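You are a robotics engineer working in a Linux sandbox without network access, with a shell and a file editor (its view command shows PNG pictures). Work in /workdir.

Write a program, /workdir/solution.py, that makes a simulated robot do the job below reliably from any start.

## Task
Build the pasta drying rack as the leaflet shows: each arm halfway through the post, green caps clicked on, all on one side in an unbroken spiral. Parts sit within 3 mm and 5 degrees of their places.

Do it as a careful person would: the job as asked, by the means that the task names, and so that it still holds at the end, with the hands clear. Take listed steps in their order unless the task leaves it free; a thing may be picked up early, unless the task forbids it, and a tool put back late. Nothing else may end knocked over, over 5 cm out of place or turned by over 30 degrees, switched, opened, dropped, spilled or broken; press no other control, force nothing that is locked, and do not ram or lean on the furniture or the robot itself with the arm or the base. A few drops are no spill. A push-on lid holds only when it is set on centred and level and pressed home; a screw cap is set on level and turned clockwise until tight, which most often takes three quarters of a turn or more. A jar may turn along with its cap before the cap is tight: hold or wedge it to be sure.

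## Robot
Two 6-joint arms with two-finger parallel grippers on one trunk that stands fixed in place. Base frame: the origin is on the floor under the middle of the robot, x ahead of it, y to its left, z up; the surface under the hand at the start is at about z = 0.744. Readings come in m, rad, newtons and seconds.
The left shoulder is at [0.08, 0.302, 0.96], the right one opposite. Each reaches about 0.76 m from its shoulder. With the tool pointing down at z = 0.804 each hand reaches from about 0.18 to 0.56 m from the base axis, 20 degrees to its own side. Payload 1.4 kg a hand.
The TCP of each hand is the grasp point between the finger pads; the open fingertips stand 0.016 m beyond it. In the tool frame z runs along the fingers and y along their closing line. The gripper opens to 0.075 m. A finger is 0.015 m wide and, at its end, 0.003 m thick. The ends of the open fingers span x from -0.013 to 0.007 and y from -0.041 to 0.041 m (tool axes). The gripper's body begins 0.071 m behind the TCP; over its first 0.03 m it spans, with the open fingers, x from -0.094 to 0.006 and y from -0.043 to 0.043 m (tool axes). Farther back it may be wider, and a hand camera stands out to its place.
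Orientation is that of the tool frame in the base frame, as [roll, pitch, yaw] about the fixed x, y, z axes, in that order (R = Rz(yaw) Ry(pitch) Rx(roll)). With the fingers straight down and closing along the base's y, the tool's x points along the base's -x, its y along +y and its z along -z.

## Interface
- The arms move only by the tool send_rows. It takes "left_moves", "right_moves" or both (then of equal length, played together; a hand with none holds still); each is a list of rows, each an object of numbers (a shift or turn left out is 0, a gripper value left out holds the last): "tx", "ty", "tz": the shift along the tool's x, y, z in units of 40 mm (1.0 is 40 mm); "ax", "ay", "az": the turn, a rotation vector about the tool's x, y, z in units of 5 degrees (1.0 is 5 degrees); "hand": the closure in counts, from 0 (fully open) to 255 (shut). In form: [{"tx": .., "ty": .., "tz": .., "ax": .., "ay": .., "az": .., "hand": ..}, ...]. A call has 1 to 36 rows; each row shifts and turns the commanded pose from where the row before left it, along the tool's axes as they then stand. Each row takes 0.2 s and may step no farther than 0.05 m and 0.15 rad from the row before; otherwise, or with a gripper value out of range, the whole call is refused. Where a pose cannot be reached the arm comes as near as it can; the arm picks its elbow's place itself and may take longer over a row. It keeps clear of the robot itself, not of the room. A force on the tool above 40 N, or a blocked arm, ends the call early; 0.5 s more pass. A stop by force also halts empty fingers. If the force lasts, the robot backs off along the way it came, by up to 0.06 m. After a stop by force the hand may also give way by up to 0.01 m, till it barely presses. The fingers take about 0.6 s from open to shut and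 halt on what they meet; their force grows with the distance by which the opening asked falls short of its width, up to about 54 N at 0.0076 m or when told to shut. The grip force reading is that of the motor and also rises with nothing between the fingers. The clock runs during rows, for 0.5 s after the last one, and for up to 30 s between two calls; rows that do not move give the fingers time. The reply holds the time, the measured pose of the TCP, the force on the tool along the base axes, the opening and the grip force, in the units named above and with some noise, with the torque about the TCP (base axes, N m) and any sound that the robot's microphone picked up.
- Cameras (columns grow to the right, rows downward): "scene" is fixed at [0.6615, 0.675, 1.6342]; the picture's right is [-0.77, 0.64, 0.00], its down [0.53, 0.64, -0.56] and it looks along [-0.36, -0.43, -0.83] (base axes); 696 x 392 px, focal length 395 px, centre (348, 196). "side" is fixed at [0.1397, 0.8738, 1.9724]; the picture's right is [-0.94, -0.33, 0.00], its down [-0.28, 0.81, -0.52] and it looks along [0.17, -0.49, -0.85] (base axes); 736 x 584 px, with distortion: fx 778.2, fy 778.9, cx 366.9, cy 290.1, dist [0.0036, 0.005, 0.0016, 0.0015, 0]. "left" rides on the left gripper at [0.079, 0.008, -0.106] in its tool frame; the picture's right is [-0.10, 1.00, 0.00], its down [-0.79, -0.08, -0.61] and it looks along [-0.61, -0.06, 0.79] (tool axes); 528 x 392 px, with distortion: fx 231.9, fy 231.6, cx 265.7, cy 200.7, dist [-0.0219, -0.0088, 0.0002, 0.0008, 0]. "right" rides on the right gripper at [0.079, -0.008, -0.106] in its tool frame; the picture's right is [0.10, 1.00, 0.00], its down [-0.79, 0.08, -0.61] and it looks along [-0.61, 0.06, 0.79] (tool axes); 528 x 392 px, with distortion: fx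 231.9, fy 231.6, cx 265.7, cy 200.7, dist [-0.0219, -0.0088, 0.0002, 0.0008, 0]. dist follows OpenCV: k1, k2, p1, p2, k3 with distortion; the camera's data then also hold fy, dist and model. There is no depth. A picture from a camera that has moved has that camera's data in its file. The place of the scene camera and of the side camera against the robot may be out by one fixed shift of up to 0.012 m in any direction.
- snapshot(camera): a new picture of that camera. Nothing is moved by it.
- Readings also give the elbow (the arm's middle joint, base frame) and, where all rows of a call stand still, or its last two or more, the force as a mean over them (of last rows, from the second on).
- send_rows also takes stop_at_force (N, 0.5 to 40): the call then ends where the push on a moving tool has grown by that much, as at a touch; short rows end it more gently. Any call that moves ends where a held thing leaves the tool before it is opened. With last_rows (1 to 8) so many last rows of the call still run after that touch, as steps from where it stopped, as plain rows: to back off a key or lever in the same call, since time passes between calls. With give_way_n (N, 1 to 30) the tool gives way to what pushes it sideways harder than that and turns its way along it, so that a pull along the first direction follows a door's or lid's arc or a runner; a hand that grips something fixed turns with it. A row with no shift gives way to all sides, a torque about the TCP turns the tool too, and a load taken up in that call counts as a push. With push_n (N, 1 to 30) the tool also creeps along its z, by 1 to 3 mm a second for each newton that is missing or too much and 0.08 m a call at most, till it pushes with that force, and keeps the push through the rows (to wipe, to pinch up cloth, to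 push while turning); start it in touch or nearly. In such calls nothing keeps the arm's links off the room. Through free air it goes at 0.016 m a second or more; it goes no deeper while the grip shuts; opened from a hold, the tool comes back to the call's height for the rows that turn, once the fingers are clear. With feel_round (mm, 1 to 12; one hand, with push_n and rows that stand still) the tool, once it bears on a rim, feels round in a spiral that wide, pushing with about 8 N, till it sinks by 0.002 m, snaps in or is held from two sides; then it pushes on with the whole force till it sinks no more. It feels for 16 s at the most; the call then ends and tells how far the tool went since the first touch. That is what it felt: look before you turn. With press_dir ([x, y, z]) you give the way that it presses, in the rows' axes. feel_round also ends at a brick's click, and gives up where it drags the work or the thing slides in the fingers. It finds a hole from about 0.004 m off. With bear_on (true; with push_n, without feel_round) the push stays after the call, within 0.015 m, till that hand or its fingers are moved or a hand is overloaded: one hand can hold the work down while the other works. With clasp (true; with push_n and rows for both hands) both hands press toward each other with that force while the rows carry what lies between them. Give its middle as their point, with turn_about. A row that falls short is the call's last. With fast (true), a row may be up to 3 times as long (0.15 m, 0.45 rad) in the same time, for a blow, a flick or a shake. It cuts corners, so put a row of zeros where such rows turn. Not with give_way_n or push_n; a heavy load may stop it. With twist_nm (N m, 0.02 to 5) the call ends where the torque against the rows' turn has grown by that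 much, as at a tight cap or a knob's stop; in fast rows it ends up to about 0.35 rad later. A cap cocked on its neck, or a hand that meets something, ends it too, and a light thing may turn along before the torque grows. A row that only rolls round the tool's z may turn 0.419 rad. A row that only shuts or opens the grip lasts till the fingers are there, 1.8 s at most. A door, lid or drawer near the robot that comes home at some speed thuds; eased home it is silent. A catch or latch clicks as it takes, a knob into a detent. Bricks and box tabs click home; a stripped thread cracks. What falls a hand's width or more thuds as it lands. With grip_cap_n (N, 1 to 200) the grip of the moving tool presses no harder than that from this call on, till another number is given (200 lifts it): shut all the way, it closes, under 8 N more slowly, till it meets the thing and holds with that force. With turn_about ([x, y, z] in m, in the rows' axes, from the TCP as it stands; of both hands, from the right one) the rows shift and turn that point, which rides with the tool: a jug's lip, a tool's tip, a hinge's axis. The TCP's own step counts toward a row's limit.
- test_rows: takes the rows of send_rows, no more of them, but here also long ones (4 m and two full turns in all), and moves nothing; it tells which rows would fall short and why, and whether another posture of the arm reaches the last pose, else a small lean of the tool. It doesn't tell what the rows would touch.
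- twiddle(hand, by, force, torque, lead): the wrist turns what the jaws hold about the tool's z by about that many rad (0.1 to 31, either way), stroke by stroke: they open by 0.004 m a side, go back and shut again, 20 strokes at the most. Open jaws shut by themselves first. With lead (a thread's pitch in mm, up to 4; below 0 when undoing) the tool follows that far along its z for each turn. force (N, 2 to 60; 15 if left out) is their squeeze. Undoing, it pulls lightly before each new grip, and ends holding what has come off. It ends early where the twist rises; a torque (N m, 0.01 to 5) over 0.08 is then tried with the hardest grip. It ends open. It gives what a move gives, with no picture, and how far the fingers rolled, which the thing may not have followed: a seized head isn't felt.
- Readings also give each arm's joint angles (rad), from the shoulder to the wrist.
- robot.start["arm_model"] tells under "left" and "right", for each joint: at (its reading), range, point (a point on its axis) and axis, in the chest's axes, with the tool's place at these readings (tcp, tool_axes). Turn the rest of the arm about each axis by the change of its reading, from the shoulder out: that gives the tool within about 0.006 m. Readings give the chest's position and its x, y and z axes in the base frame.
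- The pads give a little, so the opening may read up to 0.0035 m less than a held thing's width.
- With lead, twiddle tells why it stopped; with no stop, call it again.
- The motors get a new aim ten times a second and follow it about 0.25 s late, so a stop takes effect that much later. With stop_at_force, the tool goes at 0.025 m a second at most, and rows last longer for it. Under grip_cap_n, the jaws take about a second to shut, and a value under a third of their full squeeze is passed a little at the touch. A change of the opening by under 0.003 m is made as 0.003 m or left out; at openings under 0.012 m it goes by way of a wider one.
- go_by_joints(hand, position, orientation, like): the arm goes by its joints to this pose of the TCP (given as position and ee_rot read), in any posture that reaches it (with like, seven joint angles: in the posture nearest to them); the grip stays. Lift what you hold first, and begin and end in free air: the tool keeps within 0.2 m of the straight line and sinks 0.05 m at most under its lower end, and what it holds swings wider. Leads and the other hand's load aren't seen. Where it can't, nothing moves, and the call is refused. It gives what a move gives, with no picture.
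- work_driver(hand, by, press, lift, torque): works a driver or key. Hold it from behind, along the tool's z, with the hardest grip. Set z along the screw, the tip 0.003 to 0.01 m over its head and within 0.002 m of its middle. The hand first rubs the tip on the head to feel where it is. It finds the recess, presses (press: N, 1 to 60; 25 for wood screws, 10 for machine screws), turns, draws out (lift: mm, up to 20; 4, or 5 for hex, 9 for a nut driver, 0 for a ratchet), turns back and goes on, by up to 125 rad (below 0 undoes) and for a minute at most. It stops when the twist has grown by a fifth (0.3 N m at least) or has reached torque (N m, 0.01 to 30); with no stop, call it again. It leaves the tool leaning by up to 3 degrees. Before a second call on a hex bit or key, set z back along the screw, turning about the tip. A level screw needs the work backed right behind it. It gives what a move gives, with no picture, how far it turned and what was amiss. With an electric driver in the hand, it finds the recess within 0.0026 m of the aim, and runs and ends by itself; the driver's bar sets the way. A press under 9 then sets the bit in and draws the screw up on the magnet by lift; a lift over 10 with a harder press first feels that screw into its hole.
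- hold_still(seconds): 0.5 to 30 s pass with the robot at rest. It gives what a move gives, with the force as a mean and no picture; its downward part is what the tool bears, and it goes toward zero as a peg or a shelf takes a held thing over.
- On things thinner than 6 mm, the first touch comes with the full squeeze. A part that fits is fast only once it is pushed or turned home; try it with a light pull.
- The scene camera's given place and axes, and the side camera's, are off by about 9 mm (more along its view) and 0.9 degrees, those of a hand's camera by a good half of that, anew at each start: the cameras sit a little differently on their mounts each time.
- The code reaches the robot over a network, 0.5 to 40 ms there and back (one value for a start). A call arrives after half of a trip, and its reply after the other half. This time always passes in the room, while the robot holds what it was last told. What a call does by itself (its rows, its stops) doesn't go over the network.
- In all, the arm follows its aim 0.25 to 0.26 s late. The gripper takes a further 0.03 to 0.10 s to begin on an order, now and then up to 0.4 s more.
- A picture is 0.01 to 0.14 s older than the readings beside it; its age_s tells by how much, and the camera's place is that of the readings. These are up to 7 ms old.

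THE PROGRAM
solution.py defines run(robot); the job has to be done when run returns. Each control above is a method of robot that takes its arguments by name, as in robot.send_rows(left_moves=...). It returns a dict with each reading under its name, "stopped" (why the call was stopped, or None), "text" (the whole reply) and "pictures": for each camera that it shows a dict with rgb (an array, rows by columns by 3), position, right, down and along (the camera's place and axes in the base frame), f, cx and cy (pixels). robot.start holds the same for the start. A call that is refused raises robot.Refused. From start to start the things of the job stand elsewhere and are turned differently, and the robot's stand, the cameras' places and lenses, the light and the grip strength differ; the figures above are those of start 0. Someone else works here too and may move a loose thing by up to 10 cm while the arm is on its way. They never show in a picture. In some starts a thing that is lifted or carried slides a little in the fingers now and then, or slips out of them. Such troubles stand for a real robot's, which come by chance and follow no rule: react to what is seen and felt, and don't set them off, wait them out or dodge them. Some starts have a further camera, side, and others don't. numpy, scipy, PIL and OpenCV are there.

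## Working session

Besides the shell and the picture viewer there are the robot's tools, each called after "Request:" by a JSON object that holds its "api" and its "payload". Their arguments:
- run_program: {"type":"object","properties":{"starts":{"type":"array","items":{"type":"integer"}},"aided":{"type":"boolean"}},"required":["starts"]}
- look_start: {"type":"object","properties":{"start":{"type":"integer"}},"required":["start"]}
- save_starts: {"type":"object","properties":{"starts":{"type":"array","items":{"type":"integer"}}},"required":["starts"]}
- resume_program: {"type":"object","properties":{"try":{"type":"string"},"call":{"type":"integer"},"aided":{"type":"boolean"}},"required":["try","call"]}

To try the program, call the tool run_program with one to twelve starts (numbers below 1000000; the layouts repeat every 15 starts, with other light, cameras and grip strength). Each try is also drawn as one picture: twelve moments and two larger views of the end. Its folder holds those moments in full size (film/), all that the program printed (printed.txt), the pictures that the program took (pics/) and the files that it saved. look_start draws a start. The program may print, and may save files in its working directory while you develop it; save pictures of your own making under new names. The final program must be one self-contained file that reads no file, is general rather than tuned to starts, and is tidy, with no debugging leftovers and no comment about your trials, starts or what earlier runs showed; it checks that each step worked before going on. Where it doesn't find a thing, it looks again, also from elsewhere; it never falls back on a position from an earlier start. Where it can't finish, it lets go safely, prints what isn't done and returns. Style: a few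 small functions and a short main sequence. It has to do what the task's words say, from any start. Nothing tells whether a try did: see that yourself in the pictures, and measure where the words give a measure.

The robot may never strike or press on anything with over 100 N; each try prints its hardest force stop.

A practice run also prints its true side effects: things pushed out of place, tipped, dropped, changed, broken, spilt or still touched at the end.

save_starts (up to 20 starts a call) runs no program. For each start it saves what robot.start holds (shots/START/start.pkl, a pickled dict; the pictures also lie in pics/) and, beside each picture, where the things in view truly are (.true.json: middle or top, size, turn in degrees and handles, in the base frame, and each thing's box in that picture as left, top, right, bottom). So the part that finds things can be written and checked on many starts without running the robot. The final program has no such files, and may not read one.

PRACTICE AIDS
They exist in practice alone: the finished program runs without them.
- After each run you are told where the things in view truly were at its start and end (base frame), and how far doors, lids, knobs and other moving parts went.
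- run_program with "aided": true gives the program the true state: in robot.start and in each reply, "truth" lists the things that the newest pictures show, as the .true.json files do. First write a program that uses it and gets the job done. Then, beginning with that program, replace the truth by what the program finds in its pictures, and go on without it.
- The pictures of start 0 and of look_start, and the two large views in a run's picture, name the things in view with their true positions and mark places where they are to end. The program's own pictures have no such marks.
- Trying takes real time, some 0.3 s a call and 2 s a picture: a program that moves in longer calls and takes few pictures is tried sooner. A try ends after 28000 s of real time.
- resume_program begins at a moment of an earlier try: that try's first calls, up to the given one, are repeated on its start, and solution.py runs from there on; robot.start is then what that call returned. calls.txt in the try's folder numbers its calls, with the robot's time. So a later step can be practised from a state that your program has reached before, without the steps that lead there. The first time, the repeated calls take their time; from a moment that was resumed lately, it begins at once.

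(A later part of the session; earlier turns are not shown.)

Request:
{"api": "run_program", "payload": {"starts": [1,30,10,13,7,2], "aided": true}}

```text
start 1: the program ran to its end; ended at 240 s after 187 calls; force stops 0; side effects: rack arm3 is still touched; picture: runs/020_start1/film.png
truly, at the start (base frame, m): drying rack base middle [0.481, -0.048, 0.758], turned -155.0 degrees; drying rack post middle [0.406, 0.14, 0.773], turned -87.0 degrees; drying rack arm middle [0.535, -0.258, 0.76], turned -105.0 degrees; drying rack arm middle [0.524, -0.302, 0.76], turned -105.0 degrees; drying rack arm middle [0.513, -0.345, 0.76], turned -105.0 degrees; drying rack arm middle [0.501, -0.389, 0.76], turned -105.0 degrees; drying rack arm middle [0.49, -0.432, 0.76], turned -105.0 degrees; drying rack arm middle [0.479, -0.475, 0.76], turned -105.0 degrees; arm end cap middle [0.403, 0.265, 0.751], turned -6.0 degrees; arm end cap middle [0.552, 0.29, 0.751], turned -41.0 degrees; arm end cap middle [0.624, 0.331, 0.751], turned -95.0 degrees; arm end cap middle [0.278, 0.054, 0.751], turned -65.0 degrees; arm end cap middle [0.486, 0.299, 0.751], turned 74.0 degrees; arm end cap middle [0.593, 0.21, 0.751], turned -97.0 degrees; post rest middle [0.415, 0.14, 0.756], turned -87.0 degrees; dowel rest middle [0.511, -0.368, 0.75], turned -105.0 degrees
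truly, at the end (base frame, m): drying rack base middle [0.488, -0.04, 0.758], turned -155.0 degrees; drying rack post middle [0.488, -0.04, 0.896], turned -154.0 degrees; drying rack arm middle [0.489, -0.04, 0.921], turned -19.0 degrees; drying rack arm middle [0.488, -0.038, 0.945], turned 11.0 degrees; drying rack arm middle [0.354, -0.158, 0.895], turned -50.0 degrees; drying rack arm middle [0.501, -0.389, 0.76], turned -105.0 degrees; drying rack arm middle [0.49, -0.432, 0.76], turned -105.0 degrees; drying rack arm middle [0.479, -0.475, 0.76], turned -105.0 degrees; arm end cap middle [0.403, 0.265, 0.751], turned -6.0 degrees; arm end cap middle [0.552, 0.29, 0.751], turned -41.0 degrees; arm end cap middle [0.624, 0.331, 0.751], turned -95.0 degrees; arm end cap middle [0.278, 0.054, 0.751], turned -65.0 degrees; arm end cap middle [0.486, 0.299, 0.751], turned 74.0 degrees; arm end cap middle [0.593, 0.21, 0.751], turned -97.0 degrees; dowel rest middle [0.511, -0.368, 0.75], turned -105.0 degrees; post rest middle [0.415, 0.138, 0.756], turned -87.0 degrees
FAILED step 4 Setback('post and arm 2 did not show where expected')

start 30: the program ran to its end; ended at 953 s after 713 calls; force stops 0; side effects: none; picture: runs/020_start30/film.png
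truly, at the start (base frame, m): drying rack base middle [0.398, 0.026, 0.757], turned -17.0 degrees; drying rack post middle [0.401, 0.193, 0.772], turned -95.0 degrees; drying rack arm middle [0.364, -0.21, 0.759], turned -76.0 degrees; drying rack arm middle [0.374, -0.254, 0.759], turned -76.0 degrees; drying rack arm middle [0.385, -0.297, 0.759], turned -76.0 degrees; drying rack arm middle [0.396, -0.341, 0.759], turned -76.0 degrees; drying rack arm middle [0.406, -0.384, 0.759], turned -76.0 degrees; drying rack arm middle [0.417, -0.428, 0.759], turned -76.0 degrees; arm end cap middle [0.405, 0.265, 0.75], turned -100.0 degrees; arm end cap middle [0.309, 0.394, 0.75], turned -92.0 degrees; arm end cap middle [0.519, 0.379, 0.75], turned 78.0 degrees; arm end cap middle [0.423, 0.31, 0.75], turned -40.0 degrees; arm end cap middle [0.479, 0.263, 0.75], turned -110.0 degrees; arm end cap middle [0.555, 0.103, 0.75], turned 35.0 degrees; post rest middle [0.411, 0.192, 0.756], turned -95.0 degrees; dowel rest middle [0.394, -0.318, 0.749], turned -76.0 degrees
truly, at the end (base frame, m): drying rack base middle [0.43, 0.011, 0.757], turned -113.0 degrees; drying rack post middle [0.43, 0.011, 0.896], turned 159.0 degrees; drying rack arm middle [0.423, 0.012, 0.896], turned -94.0 degrees; drying rack arm middle [0.433, 0.009, 1.016], turned 52.0 degrees; drying rack arm middle [0.426, 0.01, 0.92], turned -66.0 degrees; drying rack arm middle [0.427, 0.008, 0.944], turned -38.0 degrees; drying rack arm middle [0.429, 0.006, 0.968], turned -7.0 degrees; drying rack arm middle [0.431, 0.008, 0.992], turned 25.0 degrees; arm end cap middle [0.328, 0.092, 1.016], turned -128.0 degrees; arm end cap middle [0.509, 0.113, 0.944], turned -38.0 degrees; arm end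 cap middle [0.375, 0.129, 0.992], turned -155.0 degrees; arm end cap middle [0.548, 0.064, 0.92], turned -66.0 degrees; arm end cap middle [0.556, 0.002, 0.896], turned -94.0 degrees; arm end cap middle [0.446, 0.138, 0.968], turned 173.0 degrees; post rest middle [0.411, 0.192, 0.756], turned -95.0 degrees
FAILED step 12 Setback('arm 3 did not show where expected')

start 10: the program ran to its end; ended at 737 s after 567 calls; force stops 0; side effects: none; picture: runs/020_start10/film.png
truly, at the start (base frame, m): drying rack base middle [0.493, -0.021, 0.761], turned -91.0 degrees; drying rack post middle [0.468, 0.266, 0.776], turned -76.0 degrees; drying rack arm middle [0.386, -0.198, 0.763], turned -77.0 degrees; drying rack arm middle [0.396, -0.242, 0.763], turned -77.0 degrees; drying rack arm middle [0.406, -0.285, 0.763], turned -77.0 degrees; drying rack arm middle [0.416, -0.33, 0.763], turned -77.0 degrees; drying rack arm middle [0.426, -0.373, 0.763], turned -77.0 degrees; drying rack arm middle [0.436, -0.417, 0.763], turned -77.0 degrees; arm end cap middle [0.652, 0.273, 0.754], turned -155.0 degrees; arm end cap middle [0.482, 0.384, 0.754], turned -31.0 degrees; arm end cap middle [0.362, 0.113, 0.754], turned -152.0 degrees; arm end cap middle [0.302, 0.12, 0.754], turned 20.0 degrees; arm end cap middle [0.426, 0.146, 0.754], turned -21.0 degrees; arm end cap middle [0.504, 0.156, 0.754], turned -161.0 degrees; dowel rest middle [0.415, -0.307, 0.753], turned -77.0 degrees; post rest middle [0.478, 0.268, 0.759], turned -76.0 degrees
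truly, at the end (base frame, m): drying rack base middle [0.493, -0.013, 0.761], turned 126.0 degrees; drying rack post middle [0.493, -0.013, 0.899], turned 124.0 degrees; drying rack arm middle [0.489, -0.01, 0.9], turned -132.0 degrees; drying rack arm middle [0.485, -0.012, 0.924], turned -100.0 degrees; drying rack arm middle [0.49, -0.014, 0.948], turned -72.0 degrees; drying rack arm middle [0.417, -0.33, 0.763], turned -77.0 degrees; drying rack arm middle [0.427, -0.373, 0.763], turned -77.0 degrees; drying rack arm middle [0.437, -0.417, 0.763], turned -77.0 degrees; arm end cap middle [0.652, 0.273, 0.754], turned -155.0 degrees; arm end cap middle [0.588, -0.099, 0.9], turned -132.0 degrees; arm end cap middle [0.617, -0.034, 0.924], turned -100.0 degrees; arm end cap middle [0.616, 0.028, 0.948], turned -72.0 degrees; arm end cap middle [0.518, 0.424, 0.754], turned 9.0 degrees; arm end cap middle [0.459, 0.341, 0.754], turned -132.0 degrees; dowel rest middle [0.415, -0.307, 0.753], turned -77.0 degrees; brass grinder nut middle [0.398, -0.571, 0.751], turned -94.0 degrees
FAILED step 8 Setback('the right arm did not get where it was sent')

start 13: the program ran to its end; ended at 458 s after 365 calls; force stops 0; side effects: rack cap2 is still touched; rack arm3 is still touched; picture: runs/020_start13/film.png
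truly, at the start (base frame, m): drying rack base middle [0.463, 0.225, 0.767], turned 54.0 degrees; drying rack post middle [0.452, 0.413, 0.782], turned -84.0 degrees; drying rack arm middle [0.48, 0.017, 0.769], turned -74.0 degrees; drying rack arm middle [0.492, -0.027, 0.769], turned -74.0 degrees; drying rack arm middle [0.504, -0.069, 0.769], turned -74.0 degrees; drying rack arm middle [0.517, -0.113, 0.769], turned -74.0 degrees; drying rack arm middle [0.529, -0.156, 0.769], turned -74.0 degrees; drying rack arm middle [0.542, -0.199, 0.769], turned -74.0 degrees; arm end cap middle [0.373, 0.513, 0.76], turned -99.0 degrees; arm end cap middle [0.574, 0.522, 0.76], turned -84.0 degrees; arm end cap middle [0.625, 0.472, 0.76], turned 14.0 degrees; arm end cap middle [0.424, 0.51, 0.76], turned -23.0 degrees; arm end cap middle [0.637, 0.278, 0.76], turned -92.0 degrees; arm end cap middle [0.282, 0.627, 0.76], turned -139.0 degrees; white burr ring middle [0.439, -0.455, 0.758], turned -86.0 degrees; grinder foot middle [0.424, -0.541, 0.76], turned -86.0 degrees
truly, at the end (base frame, m): drying rack base middle [0.459, 0.191, 0.767], turned 35.0 degrees; drying rack post middle [0.459, 0.191, 0.905], turned -145.0 degrees; drying rack arm middle [0.455, 0.186, 0.907], turned -38.0 degrees; drying rack arm middle [0.458, 0.187, 0.93], turned -9.0 degrees; drying rack arm middle [0.461, 0.187, 0.955], turned 20.0 degrees; drying rack arm middle [0.517, -0.112, 0.769], turned -74.0 degrees; drying rack arm middle [0.529, -0.155, 0.769], turned -74.0 degrees; drying rack arm middle [0.541, -0.199, 0.769], turned -74.0 degrees; arm end cap middle [0.373, 0.513, 0.76], turned -99.0 degrees; arm end cap middle [0.416, 0.312, 0.954], turned 20.0 degrees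; arm end cap middle [0.625, 0.472, 0.76], turned 14.0 degrees; arm end cap middle [0.424, 0.51, 0.76], turned -23.0 degrees; arm end cap middle [0.479, 0.318, 0.93], turned -9.0 degrees; arm end cap middle [0.282, 0.627, 0.76], turned -139.0 degrees; post rest middle [0.461, 0.415, 0.765], turned -84.0 degrees; dowel rest middle [0.515, -0.09, 0.759], turned -74.0 degrees
FAILED step 7 Setback('the right arm cannot reach that far')

start 7: the program ran to its end; ended at 459 s after 366 calls; force stops 0; side effects: rack arm3 is still touched; rack cap5 is still touched; picture: runs/020_start7/film.png
truly, at the start (base frame, m): drying rack base middle [0.601, -0.087, 0.763], turned 82.0 degrees; drying rack post middle [0.531, 0.155, 0.778], turned -88.0 degrees; drying rack arm middle [0.532, -0.264, 0.765], turned -88.0 degrees; drying rack arm middle [0.534, -0.309, 0.765], turned -88.0 degrees; drying rack arm middle [0.536, -0.353, 0.765], turned -88.0 degrees; drying rack arm middle [0.537, -0.399, 0.765], turned -88.0 degrees; drying rack arm middle [0.539, -0.443, 0.765], turned -88.0 degrees; drying rack arm middle [0.541, -0.488, 0.765], turned -88.0 degrees; arm end cap middle [0.611, 0.084, 0.756], turned -45.0 degrees; arm end cap middle [0.696, 0.256, 0.756], turned -148.0 degrees; arm end cap middle [0.613, 0.389, 0.756], turned 151.0 degrees; arm end cap middle [0.544, 0.243, 0.756], turned -66.0 degrees; arm end cap middle [0.426, 0.378, 0.756], turned 28.0 degrees; arm end cap middle [0.425, 0.26, 0.756], turned 36.0 degrees; brass grinder nut middle [0.493, -0.631, 0.754], turned -92.0 degrees; white burr ring middle [0.409, -0.722, 0.754], turned -92.0 degrees
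truly, at the end (base frame, m): drying rack base middle [0.496, -0.027, 0.763], turned 38.0 degrees; drying rack post middle [0.496, -0.026, 0.902], turned -142.0 degrees; drying rack arm middle [0.494, -0.029, 0.903], turned -49.0 degrees; drying rack arm middle [0.532, -0.312, 0.765], turned -87.0 degrees; drying rack arm middle [0.497, -0.027, 0.927], turned -8.0 degrees; drying rack arm middle [0.497, -0.031, 0.951], turned 23.0 degrees; drying rack arm middle [0.541, -0.447, 0.765], turned -87.0 degrees; drying rack arm middle [0.544, -0.491, 0.765], turned -87.0 degrees; arm end cap middle [0.521, 0.362, 0.756], turned -15.0 degrees; arm end cap middle [0.696, 0.256, 0.756], turned -148.0 degrees; arm end cap middle [0.446, 0.092, 0.951], turned -157.0 degrees; arm end cap middle [0.544, 0.243, 0.756], turned -66.0 degrees; arm end cap middle [0.522, 0.149, 0.927], turned 9.0 degrees; arm end cap middle [0.425, 0.26, 0.756], turned 36.0 degrees; post rest middle [0.541, 0.157, 0.762], turned -88.0 degrees; dowel rest middle [0.542, -0.379, 0.755], turned -87.0 degrees
FAILED step 6 Setback('arm 2 did not show where expected')

start 2: the program ran to its end; ended at 1013 s after 807 calls; force stops 0; side effects: rack arm5 is still touched; picture: runs/020_start2/film.png
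truly, at the start (base frame, m): drying rack base middle [0.566, 0.045, 0.762], turned 1.0 degrees; drying rack post middle [0.525, 0.253, 0.777], turned -86.0 degrees; drying rack arm middle [0.602, -0.121, 0.764], turned -81.0 degrees; drying rack arm middle [0.609, -0.166, 0.764], turned -81.0 degrees; drying rack arm middle [0.616, -0.209, 0.764], turned -81.0 degrees; drying rack arm middle [0.624, -0.254, 0.764], turned -81.0 degrees; drying rack arm middle [0.631, -0.298, 0.764], turned -81.0 degrees; drying rack arm middle [0.638, -0.342, 0.764], turned -81.0 degrees; arm end cap middle [0.458, 0.428, 0.755], turned -79.0 degrees; arm end cap middle [0.626, 0.328, 0.755], turned -48.0 degrees; arm end cap middle [0.426, 0.088, 0.755], turned -4.0 degrees; arm end cap middle [0.562, 0.329, 0.755], turned -153.0 degrees; arm end cap middle [0.597, 0.189, 0.755], turned 119.0 degrees; arm end cap middle [0.447, 0.181, 0.755], turned 39.0 degrees; post rest middle [0.535, 0.253, 0.76], turned -86.0 degrees; white burr ring middle [0.5, -0.636, 0.753], turned -86.0 degrees
truly, at the end (base frame, m): drying rack base middle [0.533, 0.033, 0.762], turned -146.0 degrees; drying rack post middle [0.532, 0.033, 0.9], turned 124.0 degrees; drying rack arm middle [0.528, 0.036, 0.901], turned -129.0 degrees; drying rack arm middle [0.526, 0.033, 0.925], turned -99.0 degrees; drying rack arm middle [0.529, 0.031, 0.949], turned -72.0 degrees; drying rack arm middle [0.53, 0.031, 0.973], turned -39.0 degrees; drying rack arm middle [0.531, 0.032, 0.998], turned -9.0 degrees; drying rack arm middle [0.533, 0.029, 1.021], turned 20.0 degrees; arm end cap middle [0.655, 0.074, 0.95], turned -91.0 degrees; arm end cap middle [0.626, 0.328, 0.755], turned -48.0 degrees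; arm end cap middle [0.553, 0.163, 0.998], turned -10.0 degrees; arm end cap middle [0.658, 0.013, 0.926], turned 82.0 degrees; arm end cap middle [0.489, 0.154, 1.021], turned -160.0 degrees; arm end cap middle [0.631, -0.048, 0.902], turned 50.0 degrees; post rest middle [0.535, 0.253, 0.76], turned -86.0 degrees; dowel rest middle [0.626, -0.236, 0.754], turned -79.0 degrees
FAILED step 10 Setback('the left arm cannot reach that far')
```

```bash
cd /workdir && ls && wc -l src/*.py dev/*.py
```

```text
__pycache__
dev
pics
runs
shots
solution.py
src
start0
tmp
   100 src/a_geometry.py
   121 src/b_shapes.py
   359 src/c_vision.py
   112 src/d_armmodel.py
   118 src/e_find.py
   113 src/f_plan.py
   180 src/g_rig.py
    66 src/h_survey.py
   175 src/i_handling.py
   144 src/j_post.py
   214 src/k_arms.py
   104 src/l_caps.py
    74 src/m_main.py
     2 src/z_dev.py
     7 dev/build.py
    44 dev/cal.py
     9 dev/calls.py
     1 dev/cfg.py
     5 dev/chk.py
     6 dev/ed.py
    39 dev/fitkin.py
    25 dev/geo.py
    65 dev/harness.py
    89 dev/kin.py
    14 dev/lay.py
    13 dev/lay2.py
    59 dev/mock.py
    24 dev/ov.py
    19 dev/sheet.py
  1904 dev/sol.py
    25 dev/t1.py
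    11 dev/t10.py
    13 dev/t11.py
     5 dev/t12.py
    24 dev/t13.py
    10 dev/t14.py
     6 dev/t15.py
    11 dev/t16.py
    14 dev/t17.py
    10 dev/t18.py
    44 dev/t2.py
    19 dev/t3.py
    12 dev/t4.py
     7 dev/t5.py
    16 dev/t6.py
    25 dev/t7.py
    13 dev/t8.py
    16 dev/t9.py
    28 dev/view.py
    15 dev/zoom.py
  4529 total
```

```bash
cd /workdir && cat src/a_*.py src/b_*.py src/c_*.py
```

```text
"""Builds the pasta drying rack: post into the base, six arms through the post, a cap on each."""
import contextlib
import copy
import functools
import itertools

import cv2
import numpy as np
from scipy.spatial import ConvexHull
from scipy.spatial.transform import Rotation

LEFT, RIGHT = HANDS = ("left", "right")
X, Y, Z = np.eye(3)
DEG, MM = np.pi / 180, 0.001
inv, norm = np.linalg.inv, np.linalg.norm
LOG = CHECKPOINT = lambda *args: None  # DEV


class Setback(Exception):
    """A step did not work out."""


class NoWay(Setback):
    """As things stand, the hands cannot do a step."""


# ---------------------------------------------------------------- poses

def unit(v):
    return v / np.maximum(norm(v, axis=-1, keepdims=True), 1e-12)


def pose(at=(0, 0, 0), turn=(0, 0, 0)):
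    """4 x 4 pose from a position and a rotation vector."""
    T = np.eye(4)
    T[:3, :3], T[:3, 3] = cv2.Rodrigues(np.asarray(turn, float))[0], at
    return T


def apply(T, points):
    return np.asarray(points) @ T[:3, :3].T + T[:3, 3]


def offset(A, B):
    """Shift and rotation vector that lead from pose A to pose B, in A's axes."""
    M = inv(A) @ B
    return np.r_[M[:3, 3], Rotation.from_matrix(M[:3, :3]).as_rotvec()]


def between(A, B, share):
    return A @ pose(*(share * offset(A, B)).reshape(2, 3))


def heading(v):
    return np.arctan2(v[1], v[0])


def wrap(angle, period=2 * np.pi):
    return (angle + period / 2) % period - period / 2


def tool_pose(at, yaw, pitch, roll=0.0):
    """Tool pose whose fingers point along the heading yaw, pitch below the horizontal."""
    return pose(at, yaw * Z) @ pose(turn=(pitch + np.pi / 2) * Y) @ pose(turn=roll * Z)


# ---------------------------------------------------------------- arm kinematics

FOOT = {LEFT: pose([0.06, 0.3, 0.96]), RIGHT: pose([0.06, -0.3, 0.96])}
JOINT_AT = np.array([[0, 0, 0], [20, 0, 0], [0, 0, 264], [245, 0, 60], [74, 0, 0], [0, 0, 0]]) * MM
JOINT_AXIS = np.array([Z, Y, Y, Y, Z, X])
JOINT_MIN = np.array([-2.58, -1.535, -1.15, -1.535, -1.535, -2.059])
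JOINT_MAX = np.array([2.58, 2.059, 1.483, 1.535, 1.535, 2.059])
TCP = pose([0.1663, 0, -0.044], np.pi / 2 * Y)


def link_poses(foot, q):
    """Poses of the six links and of the tool."""
    poses = [foot]
    for at, axis, angle in zip(JOINT_AT, JOINT_AXIS, q):
        poses.append(poses[-1] @ pose(at, axis * angle))
    return poses[1:] + [poses[-1] @ TCP]


def joints(foot, T):
    """Joint angles for a tool pose; beyond the arm's reach the elbow comes out straight."""
    wrist = inv(foot) @ T @ inv(TCP)
    at, along = wrist[:3, 3], wrist[:3, 0]
    yaw = heading(at)
    along = apply(pose(turn=-yaw * Z), along)
    pitch, side = np.arctan2(-along[2], along[0]), np.arcsin(np.clip(along[1], -1, 1))
    upper, fore, hinge = norm(JOINT_AT[2:5], axis=1)
    out = norm(at[:2]) - JOINT_AT[1, 0] - hinge * np.cos(pitch)
    up = at[2] + hinge * np.sin(pitch)
    bend = np.arccos(np.clip((out**2 + up**2 - upper**2 - fore**2) / (2 * upper * fore), -1, 1))
    shoulder = np.arctan2(out, up) - np.arctan2(fore * np.sin(bend), upper + fore * np.cos(bend))
    elbow = bend - np.arctan2(JOINT_AT[3, 0], JOINT_AT[3, 2])
    rest = inv(pose(turn=yaw * Z) @ pose(turn=pitch * Y) @ pose(turn=side * Z)) @ wrist
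    roll = np.arctan2(rest[2, 1], rest[1, 1])
    return np.array([yaw, shoulder, elbow, pitch - shoulder - elbow, side, roll])
# ---------------------------------------------------------------- shapes

class Solid:
    """A convex piece, given by its corners in mm: its planes, and points along its edges."""

    def __init__(self, corners, spacing=1.5):
        hull = ConvexHull(np.asarray(corners, float) * MM)
        self.corners = hull.points[hull.vertices]
        self.planes = np.unique(hull.equations.round(7), axis=0)
        self.middle, self.half = (self.corners.min(0) + self.corners.max(0)) / 2, np.ptp(self.corners, axis=0) / 2
        edges = []
        for face, corner in itertools.product(range(len(hull.simplices)), range(3)):
            other = hull.neighbors[face, corner]
            normals = hull.equations[[face, other], :3]
            if other > face and normals[0] @ normals[1] < 0.9999:
                a, b = hull.points[np.delete(hull.simplices[face], corner)]
                count = int(norm(b - a) / (spacing * MM)) + 1
                edges += [[a + (b - a) * (i + 0.5) / count, *normals] for i in range(count)]
        self.edges = np.array(edges)

    def outline(self, eye):
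        """The edge points (with the normals of their two faces) that bound the piece, seen from eye."""
        facing = np.einsum("ni,nki->nk", eye - self.edges[:, 0], self.edges[:, 1:]) > 0
        return self.edges[facing[:, 0] != facing[:, 1]]

    def hides(self, eye, points):
        """Whether the piece lies between the eye and each point."""
        height = self.planes[:, :3] @ eye + self.planes[:, 3]
        rate = (points - eye) @ self.planes[:, :3].T + 1e-12
        crossing = -height / rate
        enters = np.where(rate < 0, crossing, 0).max(1, initial=0)
        return enters < np.where(rate > 0, crossing, 1).min(1, initial=1)

    def distance(self, points, limit):
        """Distance of the nearest of the points, or limit if they are all farther off."""
        x, y, z = np.abs(points - self.middle).T < (self.half + max(limit, 0))[:, None]
        near = points[x & y & z]
        return (near @ self.planes[:, :3].T + self.planes[:, 3]).max(1).min(initial=limit)


def box(xs, ys, zs, spacing=1.5):
    return Solid(list(itertools.product(xs, ys, zs)), spacing)


def rod(radius, start, end, bevels=(0, 0), sides=36, spacing=1.5, axes=(X, Y, Z), centre=(0, 0, 0)):
    """A cylinder along the third of the axes, with bevelled ends."""
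    rings = {(radius - bevels[0], start), (radius, start + bevels[0]),
             (radius, end - bevels[1]), (radius - bevels[1], end)}
    corners = [[r * np.cos(a), r * np.sin(a), z]
               for r, z in rings for a in np.arange(sides) * 2 * np.pi / sides]
    return Solid(np.array(corners) @ np.array(axes) + centre, spacing)


# Sizes in mm. The base's frame lies on its top, the post's at its shoulder, an arm's in the middle
# of the finished arm (z toward the bare tip) and a cap's in its middle (z toward the closed end).
BASE_HALF, BASE_THICK, SOCKET_HALF = 100, 36, 12.5
POST_RADIUS, POST_TOP, TENON_HALF, TENON_LENGTH = 19, 269, 12, 26
HOLE_RADIUS, HOLE_HEIGHTS, HOLE_TURNS = 6.5, 122 + 24 * np.arange(6), np.arange(15, 180, 30) * DEG
ARM_RADIUS, ARM_TIP, ARM_END = 6, 132, 140
CAP_RADIUS, CAP_HALF = 10, 11


def socket_rim():
    return np.array([[(SOCKET_HALF * side + s * np.cross(Z, side)) * MM, Z, -side]
                     for side in (X, Y, -X, -Y) for s in np.linspace(-11, 11, 15)])


def hole_rims():
    rims = []
    for height, turn in zip(HOLE_HEIGHTS, HOLE_TURNS):
        for end, a in itertools.product((0, np.pi), np.arange(24) * np.pi / 12):
            y, z = HOLE_RADIUS * np.cos(a), HOLE_RADIUS * np.sin(a)
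            surface = np.array([np.sqrt(POST_RADIUS**2 - y**2), y, 0])
            rim = [(surface + (height + z) * Z) * MM, unit(surface), -unit(np.array([0, y, z]))]
            rims.append(apply(pose(turn=(turn + end) * Z), rim))
    return np.array(rims)


class Shape:
    """A thing's convex pieces, the material that shows in pictures, the rims of its holes and its weight."""

    def __init__(self, solids, material=None, rims=np.zeros((0, 3, 3)), weight=0.0):
        self.solids, self.material, self.rims, self.weight = solids, material, rims, weight
        points = np.vstack([s.corners for s in solids] + [s.edges[:, 0] for s in solids])
        self.points = points[np.unique(np.round(points / (7 * MM)), axis=0, return_index=True)[1]]
        self.centre = (points.min(0) + points.max(0)) / 2
        self.radius = norm(points - self.centre, axis=1).max()

    def outline(self, eye):
        facing = np.sum(unit(eye - self.rims[:, 0]) * self.rims[:, 1], axis=1) > 0.4
        return np.vstack([s.outline(eye) for s in self.solids] + [self.rims[facing]])


def finger(side, sections, material=None):
    """Part of a finger whose pad lies in the plane y = 0, from sections (z, x from, x to, thickness)."""
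    rings = [[[x, side * y, z] for x in (x0, x1) for y in (0, thick)] for z, x0, x1, thick in sections]
    return Shape([Solid(a + b, 2) for a, b in zip(rings, rings[1:])], material)


WOOD, GREEN, BLACK, BLUE = range(4)
BASE = Shape([box((-BASE_HALF, BASE_HALF), (-BASE_HALF, BASE_HALF), (-BASE_THICK, 0))], WOOD, socket_rim())
POST = Shape([rod(POST_RADIUS, 0, POST_TOP, (0, 2)),
              box((-TENON_HALF, TENON_HALF), (-TENON_HALF, TENON_HALF), (-TENON_LENGTH, 1))],
             WOOD, hole_rims(), weight=1.8)
ARM = Shape([rod(ARM_RADIUS, -ARM_TIP, ARM_TIP, (0, 1)),
             rod(CAP_RADIUS, -ARM_END, 2 * CAP_HALF - ARM_END, (2, 1))], WOOD, weight=0.22)
CAP = Shape([rod(CAP_RADIUS, -CAP_HALF, CAP_HALF, (1, 2))], GREEN)
POST_REST = Shape([box((-90, 90), (-27, 27), (0, 3), 6)] + [box(ends, (-27, 27), (3, 33), 6) for ends in ((-90, -74), (74, 90))])
ARM_REST = Shape([box((-95, 95), (-126, 126), (0, 3), 6)] + [box(ends, (-126, 126), (3, 20), 6) for ends in ((-95, -79), (79, 95))])
TRUNK = Shape([box((-150, 125), (-400, 400), (830, 895), 20), rod(35, 895, 1600, sides=8, spacing=20)])
FINGERS = {side: finger(side, [(16, -3, 5, 3), (-9, -19, 6, 7.5), (-50, -50, 7, 25), (-71, -94, 7, 27)], BLACK)
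           for side in (-1, 1)}
PALM = Shape([box((-94, 6), (-45, 45), (-92, -71), 8), rod(31, -200, -85, sides=10, spacing=8, centre=(-44, 0, 0)),
              box((-100, -70), (-18, 18), (-125, -85), 8), box((-20, 66), (-12, 12), (-124, -110), 8),
              box((-20, 6), (-45, 45), (-71, -54), 8)])
PINCH = np.array([-0.002, 0, 0.007])
CAMERA = Shape([box((-12, 12), (-12, 12), (-24, -2), 6)])
LINKS = [Shape([box((-45, 55), (-50, 50), (-70, 35), 12)]),
         Shape([box((-32, 32), (-45, 45), (-30, 294), 12)]),
         Shape([box((-30, 70), (-35, 35), (-30, 85), 12), box((60, 275), (-35, 35), (30, 90), 12)]),
         Shape([box((-30, 40), (-35, 35), (-30, 50), 12), box((30, 105), (-32, 32), (25, 95), 12)]), None, None]
# ---------------------------------------------------------------- pictures

GAMMA = 1.5
OPPONENT = np.array([[0.3, 0.6, 0.1], [0.7, 0, -0.7], [-0.7, 1.4, -0.7]]).T
DIRECTIONS = 12


def sample(image, pixels):
    return cv2.remap(image, pixels.astype(np.float32), None, cv2.INTER_LINEAR, borderMode=cv2.BORDER_REPLICATE)


def hues(rgb):
    """Brightness, red against blue, and green against both."""
    r, g, b = np.moveaxis(rgb, 2, 0)
    level = (r + g + b) / 3 + 10
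    return level, (r - b) / level, (g - (r + b) / 2) / level


def colour_cast(data):
    """How much too warm a camera's colours are, going by the blue of the table."""
    warmth = hues(cv2.blur(np.asarray(data["rgb"], np.float32), (7, 7)))[1]
    return float(np.clip(np.percentile(warmth, 3) + 0.31, -0.15, 0.1))


class Picture:
    """One camera picture, with its lens and the colour maps that the search for edges uses."""

    def __init__(self, camera, data, cast=0.0):
        self.camera = camera + " camera"
        axes = Rotation.from_matrix(np.array([data["right"], data["down"], data["along"]]).T)
        self.given_pose = pose(data["position"], axes.as_rotvec())
        self.focal = np.array([data["f"], data.get("fy", data["f"])])
        self.centre = np.array([data["cx"], data["cy"]]) - 0.5
        self.distortion = data.get("dist", np.zeros(5))
        self.rgb = np.asarray(data["rgb"], np.float32)
        self.size = np.array(self.rgb.shape[1::-1])
        self.light = cv2.GaussianBlur((self.rgb / 255) ** GAMMA, (0, 0), 0.7)
        level, warmth, green = hues(cv2.GaussianBlur(self.rgb, (0, 0), 0.8))
        self.material = np.dstack([(warmth - cast - 0.06) / 0.18, (green - 0.045) / 0.1, (140 - level) / 50,
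                                   np.minimum(cast - warmth - 0.09, 0.16 - green) / 0.1]).clip(0, 1)

    def project(self, points):
        """Pixels of points given in the camera's axes; those outside its cone land far away."""
        k1, k2, p1, p2, k3 = self.distortion
        x, y = points[:, :2].T / np.maximum(points[:, 2], 1e-4)
        r2 = x * x + y * y
        gain = 1 + r2 * (k1 + r2 * (k2 + r2 * k3))
        lens = np.c_[x * gain + 2 * p1 * x * y + p2 * (r2 + 2 * x * x),
                     y * gain + p1 * (r2 + 2 * y * y) + 2 * p2 * x * y]
        return np.where((r2 < 2.9)[:, None], lens * self.focal + self.centre, -1e3)

    def holds(self, pixels, border=4):
        return ((pixels > border) & (pixels < self.size - 1 - border)).all(1)

    def edge_distance(self):
        """Quarter pixels to the nearest edge, and to the nearest change of material, by material and direction."""
        colours = cv2.GaussianBlur(self.rgb, (0, 0), 0.9) @ OPPONENT
        dx, dy = (cv2.Sobel(colours, -1, i, 1 - i).astype(np.int16) for i in (1, 0))
        rows, columns = np.nonzero(cv2.Canny(dx, dy, 20, 36, L2gradient=True)[3:-3, 3:-3]) + np.array(3)
        slopes = np.dstack([dx[rows, columns], dy[rows, columns]]).astype(float)
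        normals = unit(slopes[np.arange(len(rows)), norm(slopes, axis=2).argmax(1)])
        normals, rows, columns = np.vstack([normals, -normals]), np.tile(rows, 2), np.tile(columns, 2)
        right, down = np.rint(2.2 * normals.T).astype(int)
        inner, outer = self.material[rows - down, columns - right], self.material[rows + down, columns + right]
        maps = np.ones((2, BLUE, DIRECTIONS, *self.size[::-1]), np.uint8)
        for direction in range(DIRECTIONS):
            facing = np.abs(wrap(heading(normals.T) - direction * 2 * np.pi / DIRECTIONS)) < 27 * DEG
            for change, material in np.ndindex(2, BLUE):
                chosen = facing & (inner[:, material] - change * outer[:, material] > 0.4)
                plane = maps[change, material, direction]
                plane[rows[chosen], columns[chosen]] = 0
                plane[:] = np.minimum(cv2.distanceTransform(plane, cv2.DIST_L2, 3), 63) * 4
        return maps

    def edge_profiles(self, outline, steps):
        """The picture's slope at these steps across each outline point, and how like the thing's border it is."""
        along = outline.normals[:, None, ::-1] * [1.2, -1.2]

        def across(image, shift):
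            at = outline.pixels[:, None] + outline.normals[:, None] * (steps + shift)[:, None]
            return sum(sample(image, at + side * along) for side in (-1, 0, 1)) / 3

        outer, inner = across(self.light, 0.75), across(self.light, -0.75)
        slope = norm((outer - inner) @ OPPONENT, axis=2)
        contrast = 255 * norm((outer ** (1 / GAMMA) - inner ** (1 / GAMMA)) @ OPPONENT, axis=2)
        peak = slope >= cv2.dilate(slope, np.ones((1, 5)))
        peak[:, [0, -1]] = False
        inside, outside = (across(self.material, shift)[np.arange(len(slope)), :, outline.materials]
                           for shift in (-2, 2))
        return slope, peak * inside * (1 - 0.3 * outside) * np.clip((contrast - 3.5) / (contrast + 6), 0, 1)


# ---------------------------------------------------------------- where everything is

def spread(shift, turn):
    """Six standard deviations from a shift in mm and a turn in degrees (one or three of each)."""
    return np.r_[np.ones(3) * shift * MM, np.ones(3) * turn * DEG]


def twists(T):
    """The 6 x 6 matrix that carries (shift, turn) from the axes of T to those of its parent."""
    R, M = T[:3, :3], np.zeros((6, 6))
    x, y, z = T[:3, 3]
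    M[:3, :3] = M[3:, 3:] = R
    M[:3, 3:] = np.array([[0, -z, y], [z, 0, -x], [-y, x, 0]]) @ R
    return M


class Frame:
    def __init__(self, index):
        self.slot = slice(6 * index, 6 * index + 6)
        self.parent = self.shape = self.seat = None
        self.reading = self.local = np.eye(4)


class World:
    """A tree of frames (joints, cameras, parts) whose errors one Kalman filter estimates together."""

    SIZE = 6 * 46

    def __init__(self):
        self.frames, self.known = {}, {}
        self.error, self.covariance = np.zeros(self.SIZE), np.zeros((self.SIZE, self.SIZE))

    def copy(self):
        other = World()
        other.frames = {name: copy.copy(frame) for name, frame in self.frames.items()}
        other.covariance = self.covariance.copy()
        return other

    def become(self, other):
        self.frames, self.covariance, self.known = other.frames, other.covariance, {}

    def put(self, name, parent, local, doubt=np.zeros(6), shape=None):
        """Creates a frame, or places it anew and forgets what was known of it."""
        frame = self.frames.setdefault(name, Frame(len(self.frames)))
        frame.parent, frame.local, frame.shape, frame.seat = parent, local, shape or frame.shape, None
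        self.covariance[frame.slot] = self.covariance[:, frame.slot] = 0
        self.loosen(name, doubt)

    def loosen(self, name, doubt, about=None):
        """Allows for an unknown motion of a frame, along and round the axes of the pose about."""
        slot = self.frames[name].slot
        motion = np.diag(doubt) if about is None else twists(inv(self[name]) @ about) * doubt
        self.covariance[slot, slot] += motion @ motion.T
        self.known = {}

    def attach(self, name, parent):
        """Lets a frame ride on another parent from now on, keeping what is known of its pose."""
        frame, (T, moves), (carrier, carrier_moves) = self.frames[name], self.locate(name), self.locate(parent)
        change = np.eye(self.SIZE)
        change[frame.slot] = twists(inv(T)) @ (moves - carrier_moves)
        self.covariance = change @ self.covariance @ change.T
        frame.parent, frame.local, self.known = parent, inv(carrier) @ T, {}

    def seat(self, name, parent, local, play):
        """Takes in that a part has come to rest on another, within some play of this pose."""
        self.attach(name, parent)
        self.frames[name].seat = parent, local, play
        self.constrain(name, parent, self[parent] @ local, 1.5 * play, self[parent] @ local)

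    def unsettle(self, names, amount):
        """Allows for these things, and what they rest on, having moved by about so many mm."""
        for name in sorted({carrier for name in names for carrier in self.carriers(name)}):
            parent, seat = self.frames[name].parent, self.frames[name].seat
            if parent in HANDS:
                self.loosen(name, amount * spread((1, 0.1, 1), (0.1, 0.8, 0.1)), about=self[parent] @ pose(PINCH))
            elif seat:
                self.loosen(name, np.minimum(amount * spread(1, 0.4), seat[2]))
                self.seat(name, *seat)
            else:
                self.loosen(name, amount * spread((1, 1, 0), 0.4 * Z), about=pose(self[name][:3, 3]))

    def carriers(self, name):
        """A thing and those that it rests on, down to the table or a hand."""
        return [] if name in (*HANDS, "table") else [name] + self.carriers(self.frames[name].parent)

    def on(self, parent):
        return [name for name in self.parts() if self.frames[name].parent == parent]

    def read(self, name, reading):
        self.frames[name].reading, self.known = reading, {}

    def locate(self, name):
        """A frame's pose, and its twist for a change of each number of the state."""
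        if name is None:
            return np.eye(4), np.zeros((6, self.SIZE))
        if name not in self.known:
            frame = self.frames[name]
            T, moves = self.locate(frame.parent)
            T, moves = T @ frame.reading @ frame.local @ pose(*self.error[frame.slot].reshape(2, 3)), moves.copy()
            moves[:, frame.slot] = twists(T)
            self.known[name] = T, moves
        return self.known[name]

    def __getitem__(self, name):
        return self.locate(name)[0]

    def rides_on(self, name, carrier):
        return name == carrier or name is not None and self.rides_on(self.frames[name].parent, carrier)

    def bodies(self, carrier=None):
        return {name: (frame.shape, self[name]) for name, frame in self.frames.items()
                if frame.shape and self.rides_on(name, carrier)}

    def parts(self, carrier=None):
        return [name for name, (shape, _) in self.bodies(carrier).items() if shape.material in (WOOD, GREEN)]

    def assume(self, error):
        self.error, self.known = error, {}

    def solve(self, jacobian, misfit):
        """State error and covariance after measurements that are scaled to unit noise."""
        used = np.flatnonzero(np.abs(jacobian).sum(0) * self.covariance.diagonal() > 0)
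        J, P = jacobian[:, used], self.covariance[:, used]
        gain = P @ inv(np.eye(len(used)) + J.T @ J @ P[used])
        return gain @ (J.T @ misfit), self.covariance - gain @ (J.T @ J) @ P.T

    def commit(self, error, covariance):
        for frame in self.frames.values():
            frame.local = frame.local @ pose(*error[frame.slot].reshape(2, 3))
        self.covariance = (covariance + covariance.T) / 2
        self.assume(np.zeros(self.SIZE))

    def constrain(self, name, other, wanted, doubt, about):
        """Takes in that a frame has the wanted pose against another, within doubt along the axes of about."""
        (T, moves), other_moves = self.locate(name), self.locate(other)[1]
        jacobian = twists(inv(about)) @ (moves - other_moves)
        self.commit(*self.solve(jacobian / doubt[:, None], offset(about, wanted @ inv(T) @ about) / doubt))

    def hidden(self, eye, points):
        """Which of the points something covers, seen from eye."""
        covered, rays = np.zeros(len(points), bool), unit(points - eye)
        for shape, T in self.bodies().values():
            towards = apply(T, shape.centre) - eye
            near = ~covered & (towards @ towards - np.maximum(rays @ towards, 0) ** 2 < shape.radius**2)
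            if near.any():
                local = apply(inv(T), np.vstack([eye, points[near]]))
                covered[near] = np.any([s.hides(local[0], local[1:]) for s in shape.solids], axis=0)
        return covered


# ---------------------------------------------------------------- fitting outlines to pictures

class Outline:
    """The visible outline of some things in a picture, and how it moves with the world's state."""

    def __init__(self, world, picture, names):
        camera, camera_moves = world.locate(picture.camera)
        eye, to_camera = camera[:3, 3], inv(camera)
        edges = [self.edges_in_view(world.frames[name].shape, world[name], picture, camera) for name in names]
        owners = np.repeat(np.arange(len(names)), [len(e) for e in edges])
        points, first, second = np.vstack(edges).transpose(1, 0, 2)
        facing = np.sum(first * (eye - points), axis=1, keepdims=True) > 0
        front, back = np.where(facing, first, second), np.where(facing, second, first)
        along = np.cross(front, back)
        out = unit(np.cross(along, points - eye))
        out *= np.sign(np.sum(out * np.cross(along, front), axis=1, keepdims=True))
        pixels = picture.project(apply(to_camera, points))
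        slope = np.stack([picture.project(apply(to_camera, points + 1e-5 * axis)) - pixels
                          for axis in (X, Y, Z)], axis=2) / 1e-5
        normals = unit(np.einsum("nij,nj->ni", slope, along)[:, ::-1] * [1, -1])
        scale = np.einsum("ni,nij,nj->n", normals, slope, out)[:, None]
        lifted = points + (unit(eye - points) + front) * 0.0003
        beside = 2 * out / np.maximum(np.abs(scale), 1)
        beside += front * np.maximum(-np.sum(beside * front, axis=1, keepdims=True), 0)
        seen = ~world.hidden(eye, np.vstack([lifted, lifted + beside])).reshape(2, -1).any(0)
        self.owners, self.pixels, self.normals = owners[seen], pixels[seen], (normals * np.sign(scale))[seen]
        self.materials = np.array([world.frames[name].shape.material for name in names])[self.owners]
        slope = np.dstack([slope, np.cross(points[:, None], slope)])[seen]
        self.motion = np.vstack([slope[self.owners == i] @ (world.locate(name)[1] - camera_moves)
                                 for i, name in enumerate(names)])
        self.points, self.out, self.scale = points[seen], out[seen], np.abs(scale[seen, 0])  # DEV

    @staticmethod
    def edges_in_view(shape, T, picture, camera):
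        edges = shape.outline(apply(inv(T), camera[:3, 3])) @ T[:3, :3].T
        edges[:, 0] += T[:3, 3]
        pixels = picture.project(apply(inv(camera), edges[:, 0]))
        keep = np.unique(np.round(pixels / 4) @ [1, 1000], return_index=True)[1]
        return edges[keep[picture.holds(pixels[keep])]]


def search(world, picture, outline, breadth):
    """Moves the estimate to where the outline lies best on edges, by narrowing random trials."""
    random, weights = np.random.default_rng(0), np.bincount(outline.owners)[outline.owners] ** -0.5
    rows = random.choice(len(weights), min(len(weights), 250), replace=False, p=weights / weights.sum())
    motion = outline.motion[rows].reshape(-1, world.SIZE)
    used = np.flatnonzero(np.abs(motion).sum(0) * world.covariance.diagonal() > 0)
    values, vectors = np.linalg.eigh(world.covariance[np.ix_(used, used)])
    root = world.covariance[:, used] @ vectors[:, values > 1e-12] / np.sqrt(values[values > 1e-12])
    values, modes = np.linalg.eigh((motion @ root).T @ (motion @ root) / len(rows))
    reach = np.percentile(norm(motion @ root, axis=1), 90) * breadth
    if reach < 0.7 or values.max() <= 0.04:
        return
    basis, sizes = root @ modes[:, values > 0.04], np.sqrt(values[values > 0.04])
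    effect = (motion @ basis).T
    here = np.linalg.lstsq(effect.T, motion @ world.error, rcond=None)[0]
    directions = np.rint(heading(outline.normals[rows].T) * DIRECTIONS / 2 / np.pi).astype(int) % DIRECTIONS
    trials = random.normal(size=(2000, len(sizes))) * breadth
    for blur in np.geomspace(max(reach / 2.5, 1.6), 1.1, 8):
        pixels = outline.pixels[rows] + (trials @ effect).reshape(len(trials), -1, 2)
        x, y = np.clip(np.rint(pixels), 0, picture.size - 1).astype(int).transpose(2, 0, 1)
        nearness = np.exp(-0.5 * (np.arange(256) / 4 / blur) ** 2)
        edge, border = nearness[picture.edge_distance[:, outline.materials[rows], directions, y, x]].mean(2)
        best = trials[np.argsort(0.002 * np.sum((trials + here) ** 2, axis=1) - 0.6 * edge - 0.4 * border)[:25]]
        step = np.minimum(1.2 * blur / sizes / np.sqrt(len(sizes)), 0.6)
        trials = np.vstack([best, np.repeat(best, 16, axis=0) + random.normal(size=(400, len(sizes))) * step])
    world.assume(world.error + basis @ best[0])


def refine(world, picture, outline):
    """One Gauss-Newton step toward the nearest edges; gives the covariance and each point's miss."""
    steps = np.arange(-4, 4.1, 0.5)
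    slope, strength = picture.edge_profiles(outline, steps)
    rows, best = np.arange(len(strength)), np.argmax(strength * np.exp(-steps**2 / 12), axis=1)
    before, at, after = (slope[rows, np.clip(best + i, 0, len(steps) - 1)] for i in (-1, 0, 1))
    miss = steps[best] + 0.25 * (after - before) / np.maximum(2 * at - before - after, 1e-4)
    miss = np.where(strength[rows, best] > 0.06, miss, 9)
    jacobian = np.einsum("ni,nij->nj", outline.normals, outline.motion)
    misfit = miss + jacobian @ world.error
    shared_bias = np.c_[0.3 * (outline.owners[:, None] == np.unique(outline.owners)), 0.15 * outline.normals]
    for tolerance in (4.0, 2.5, 1.8):
        weight = np.clip(1 - (miss / tolerance) ** 2, 0, 1) * strength[rows, best] / 0.7
        ways, sizes, _ = np.linalg.svd(shared_bias * weight[:, None], full_matrices=False)
        system = np.c_[jacobian, misfit] * weight[:, None]
        system -= ways * (1 - 1 / np.hypot(1, sizes)) @ (ways.T @ system)
        error, covariance = world.solve(system[:, :-1], system[:, -1])
        miss = misfit - jacobian @ error
    world.assume(error)
    return covariance, miss


def fit(world, picture, names, needed=0.5, breadths=(1.2, 0.25)):
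    """Fits things to a picture. Gives, for those in view, the share of the outline that lies on edges.

    Only things that reach the needed share change the estimate."""
    trial = world.copy()
    for breadth in (*breadths, None, None):
        outline = Outline(trial, picture, names)
        if len(outline.pixels) < 6:
            return {}
        if breadth:
            search(trial, picture, outline, breadth)
        else:
            covariance, miss = refine(trial, picture, outline)
    misses = {name: np.abs(miss[outline.owners == i]) for i, name in enumerate(names)}
    shares = {name: np.mean(m < 1.2) for name, m in misses.items() if len(m) >= 6}
    good = [name for name in shares if shares[name] >= needed]
    TRACE(trial, picture, names, outline, miss, shares)  # DEV
    if len(good) == len(shares) > 0:
        world.commit(trial.error, covariance)
    elif sum(len(misses[name]) for name in good) > 0.35 * len(miss):
        shares.update(fit(world, picture, good, needed, breadths))
    else:
        shares = {name: min(share, 0.9 * needed) for name, share in shares.items()}
    return shares
def TRACE(*args): pass  # DEV
```

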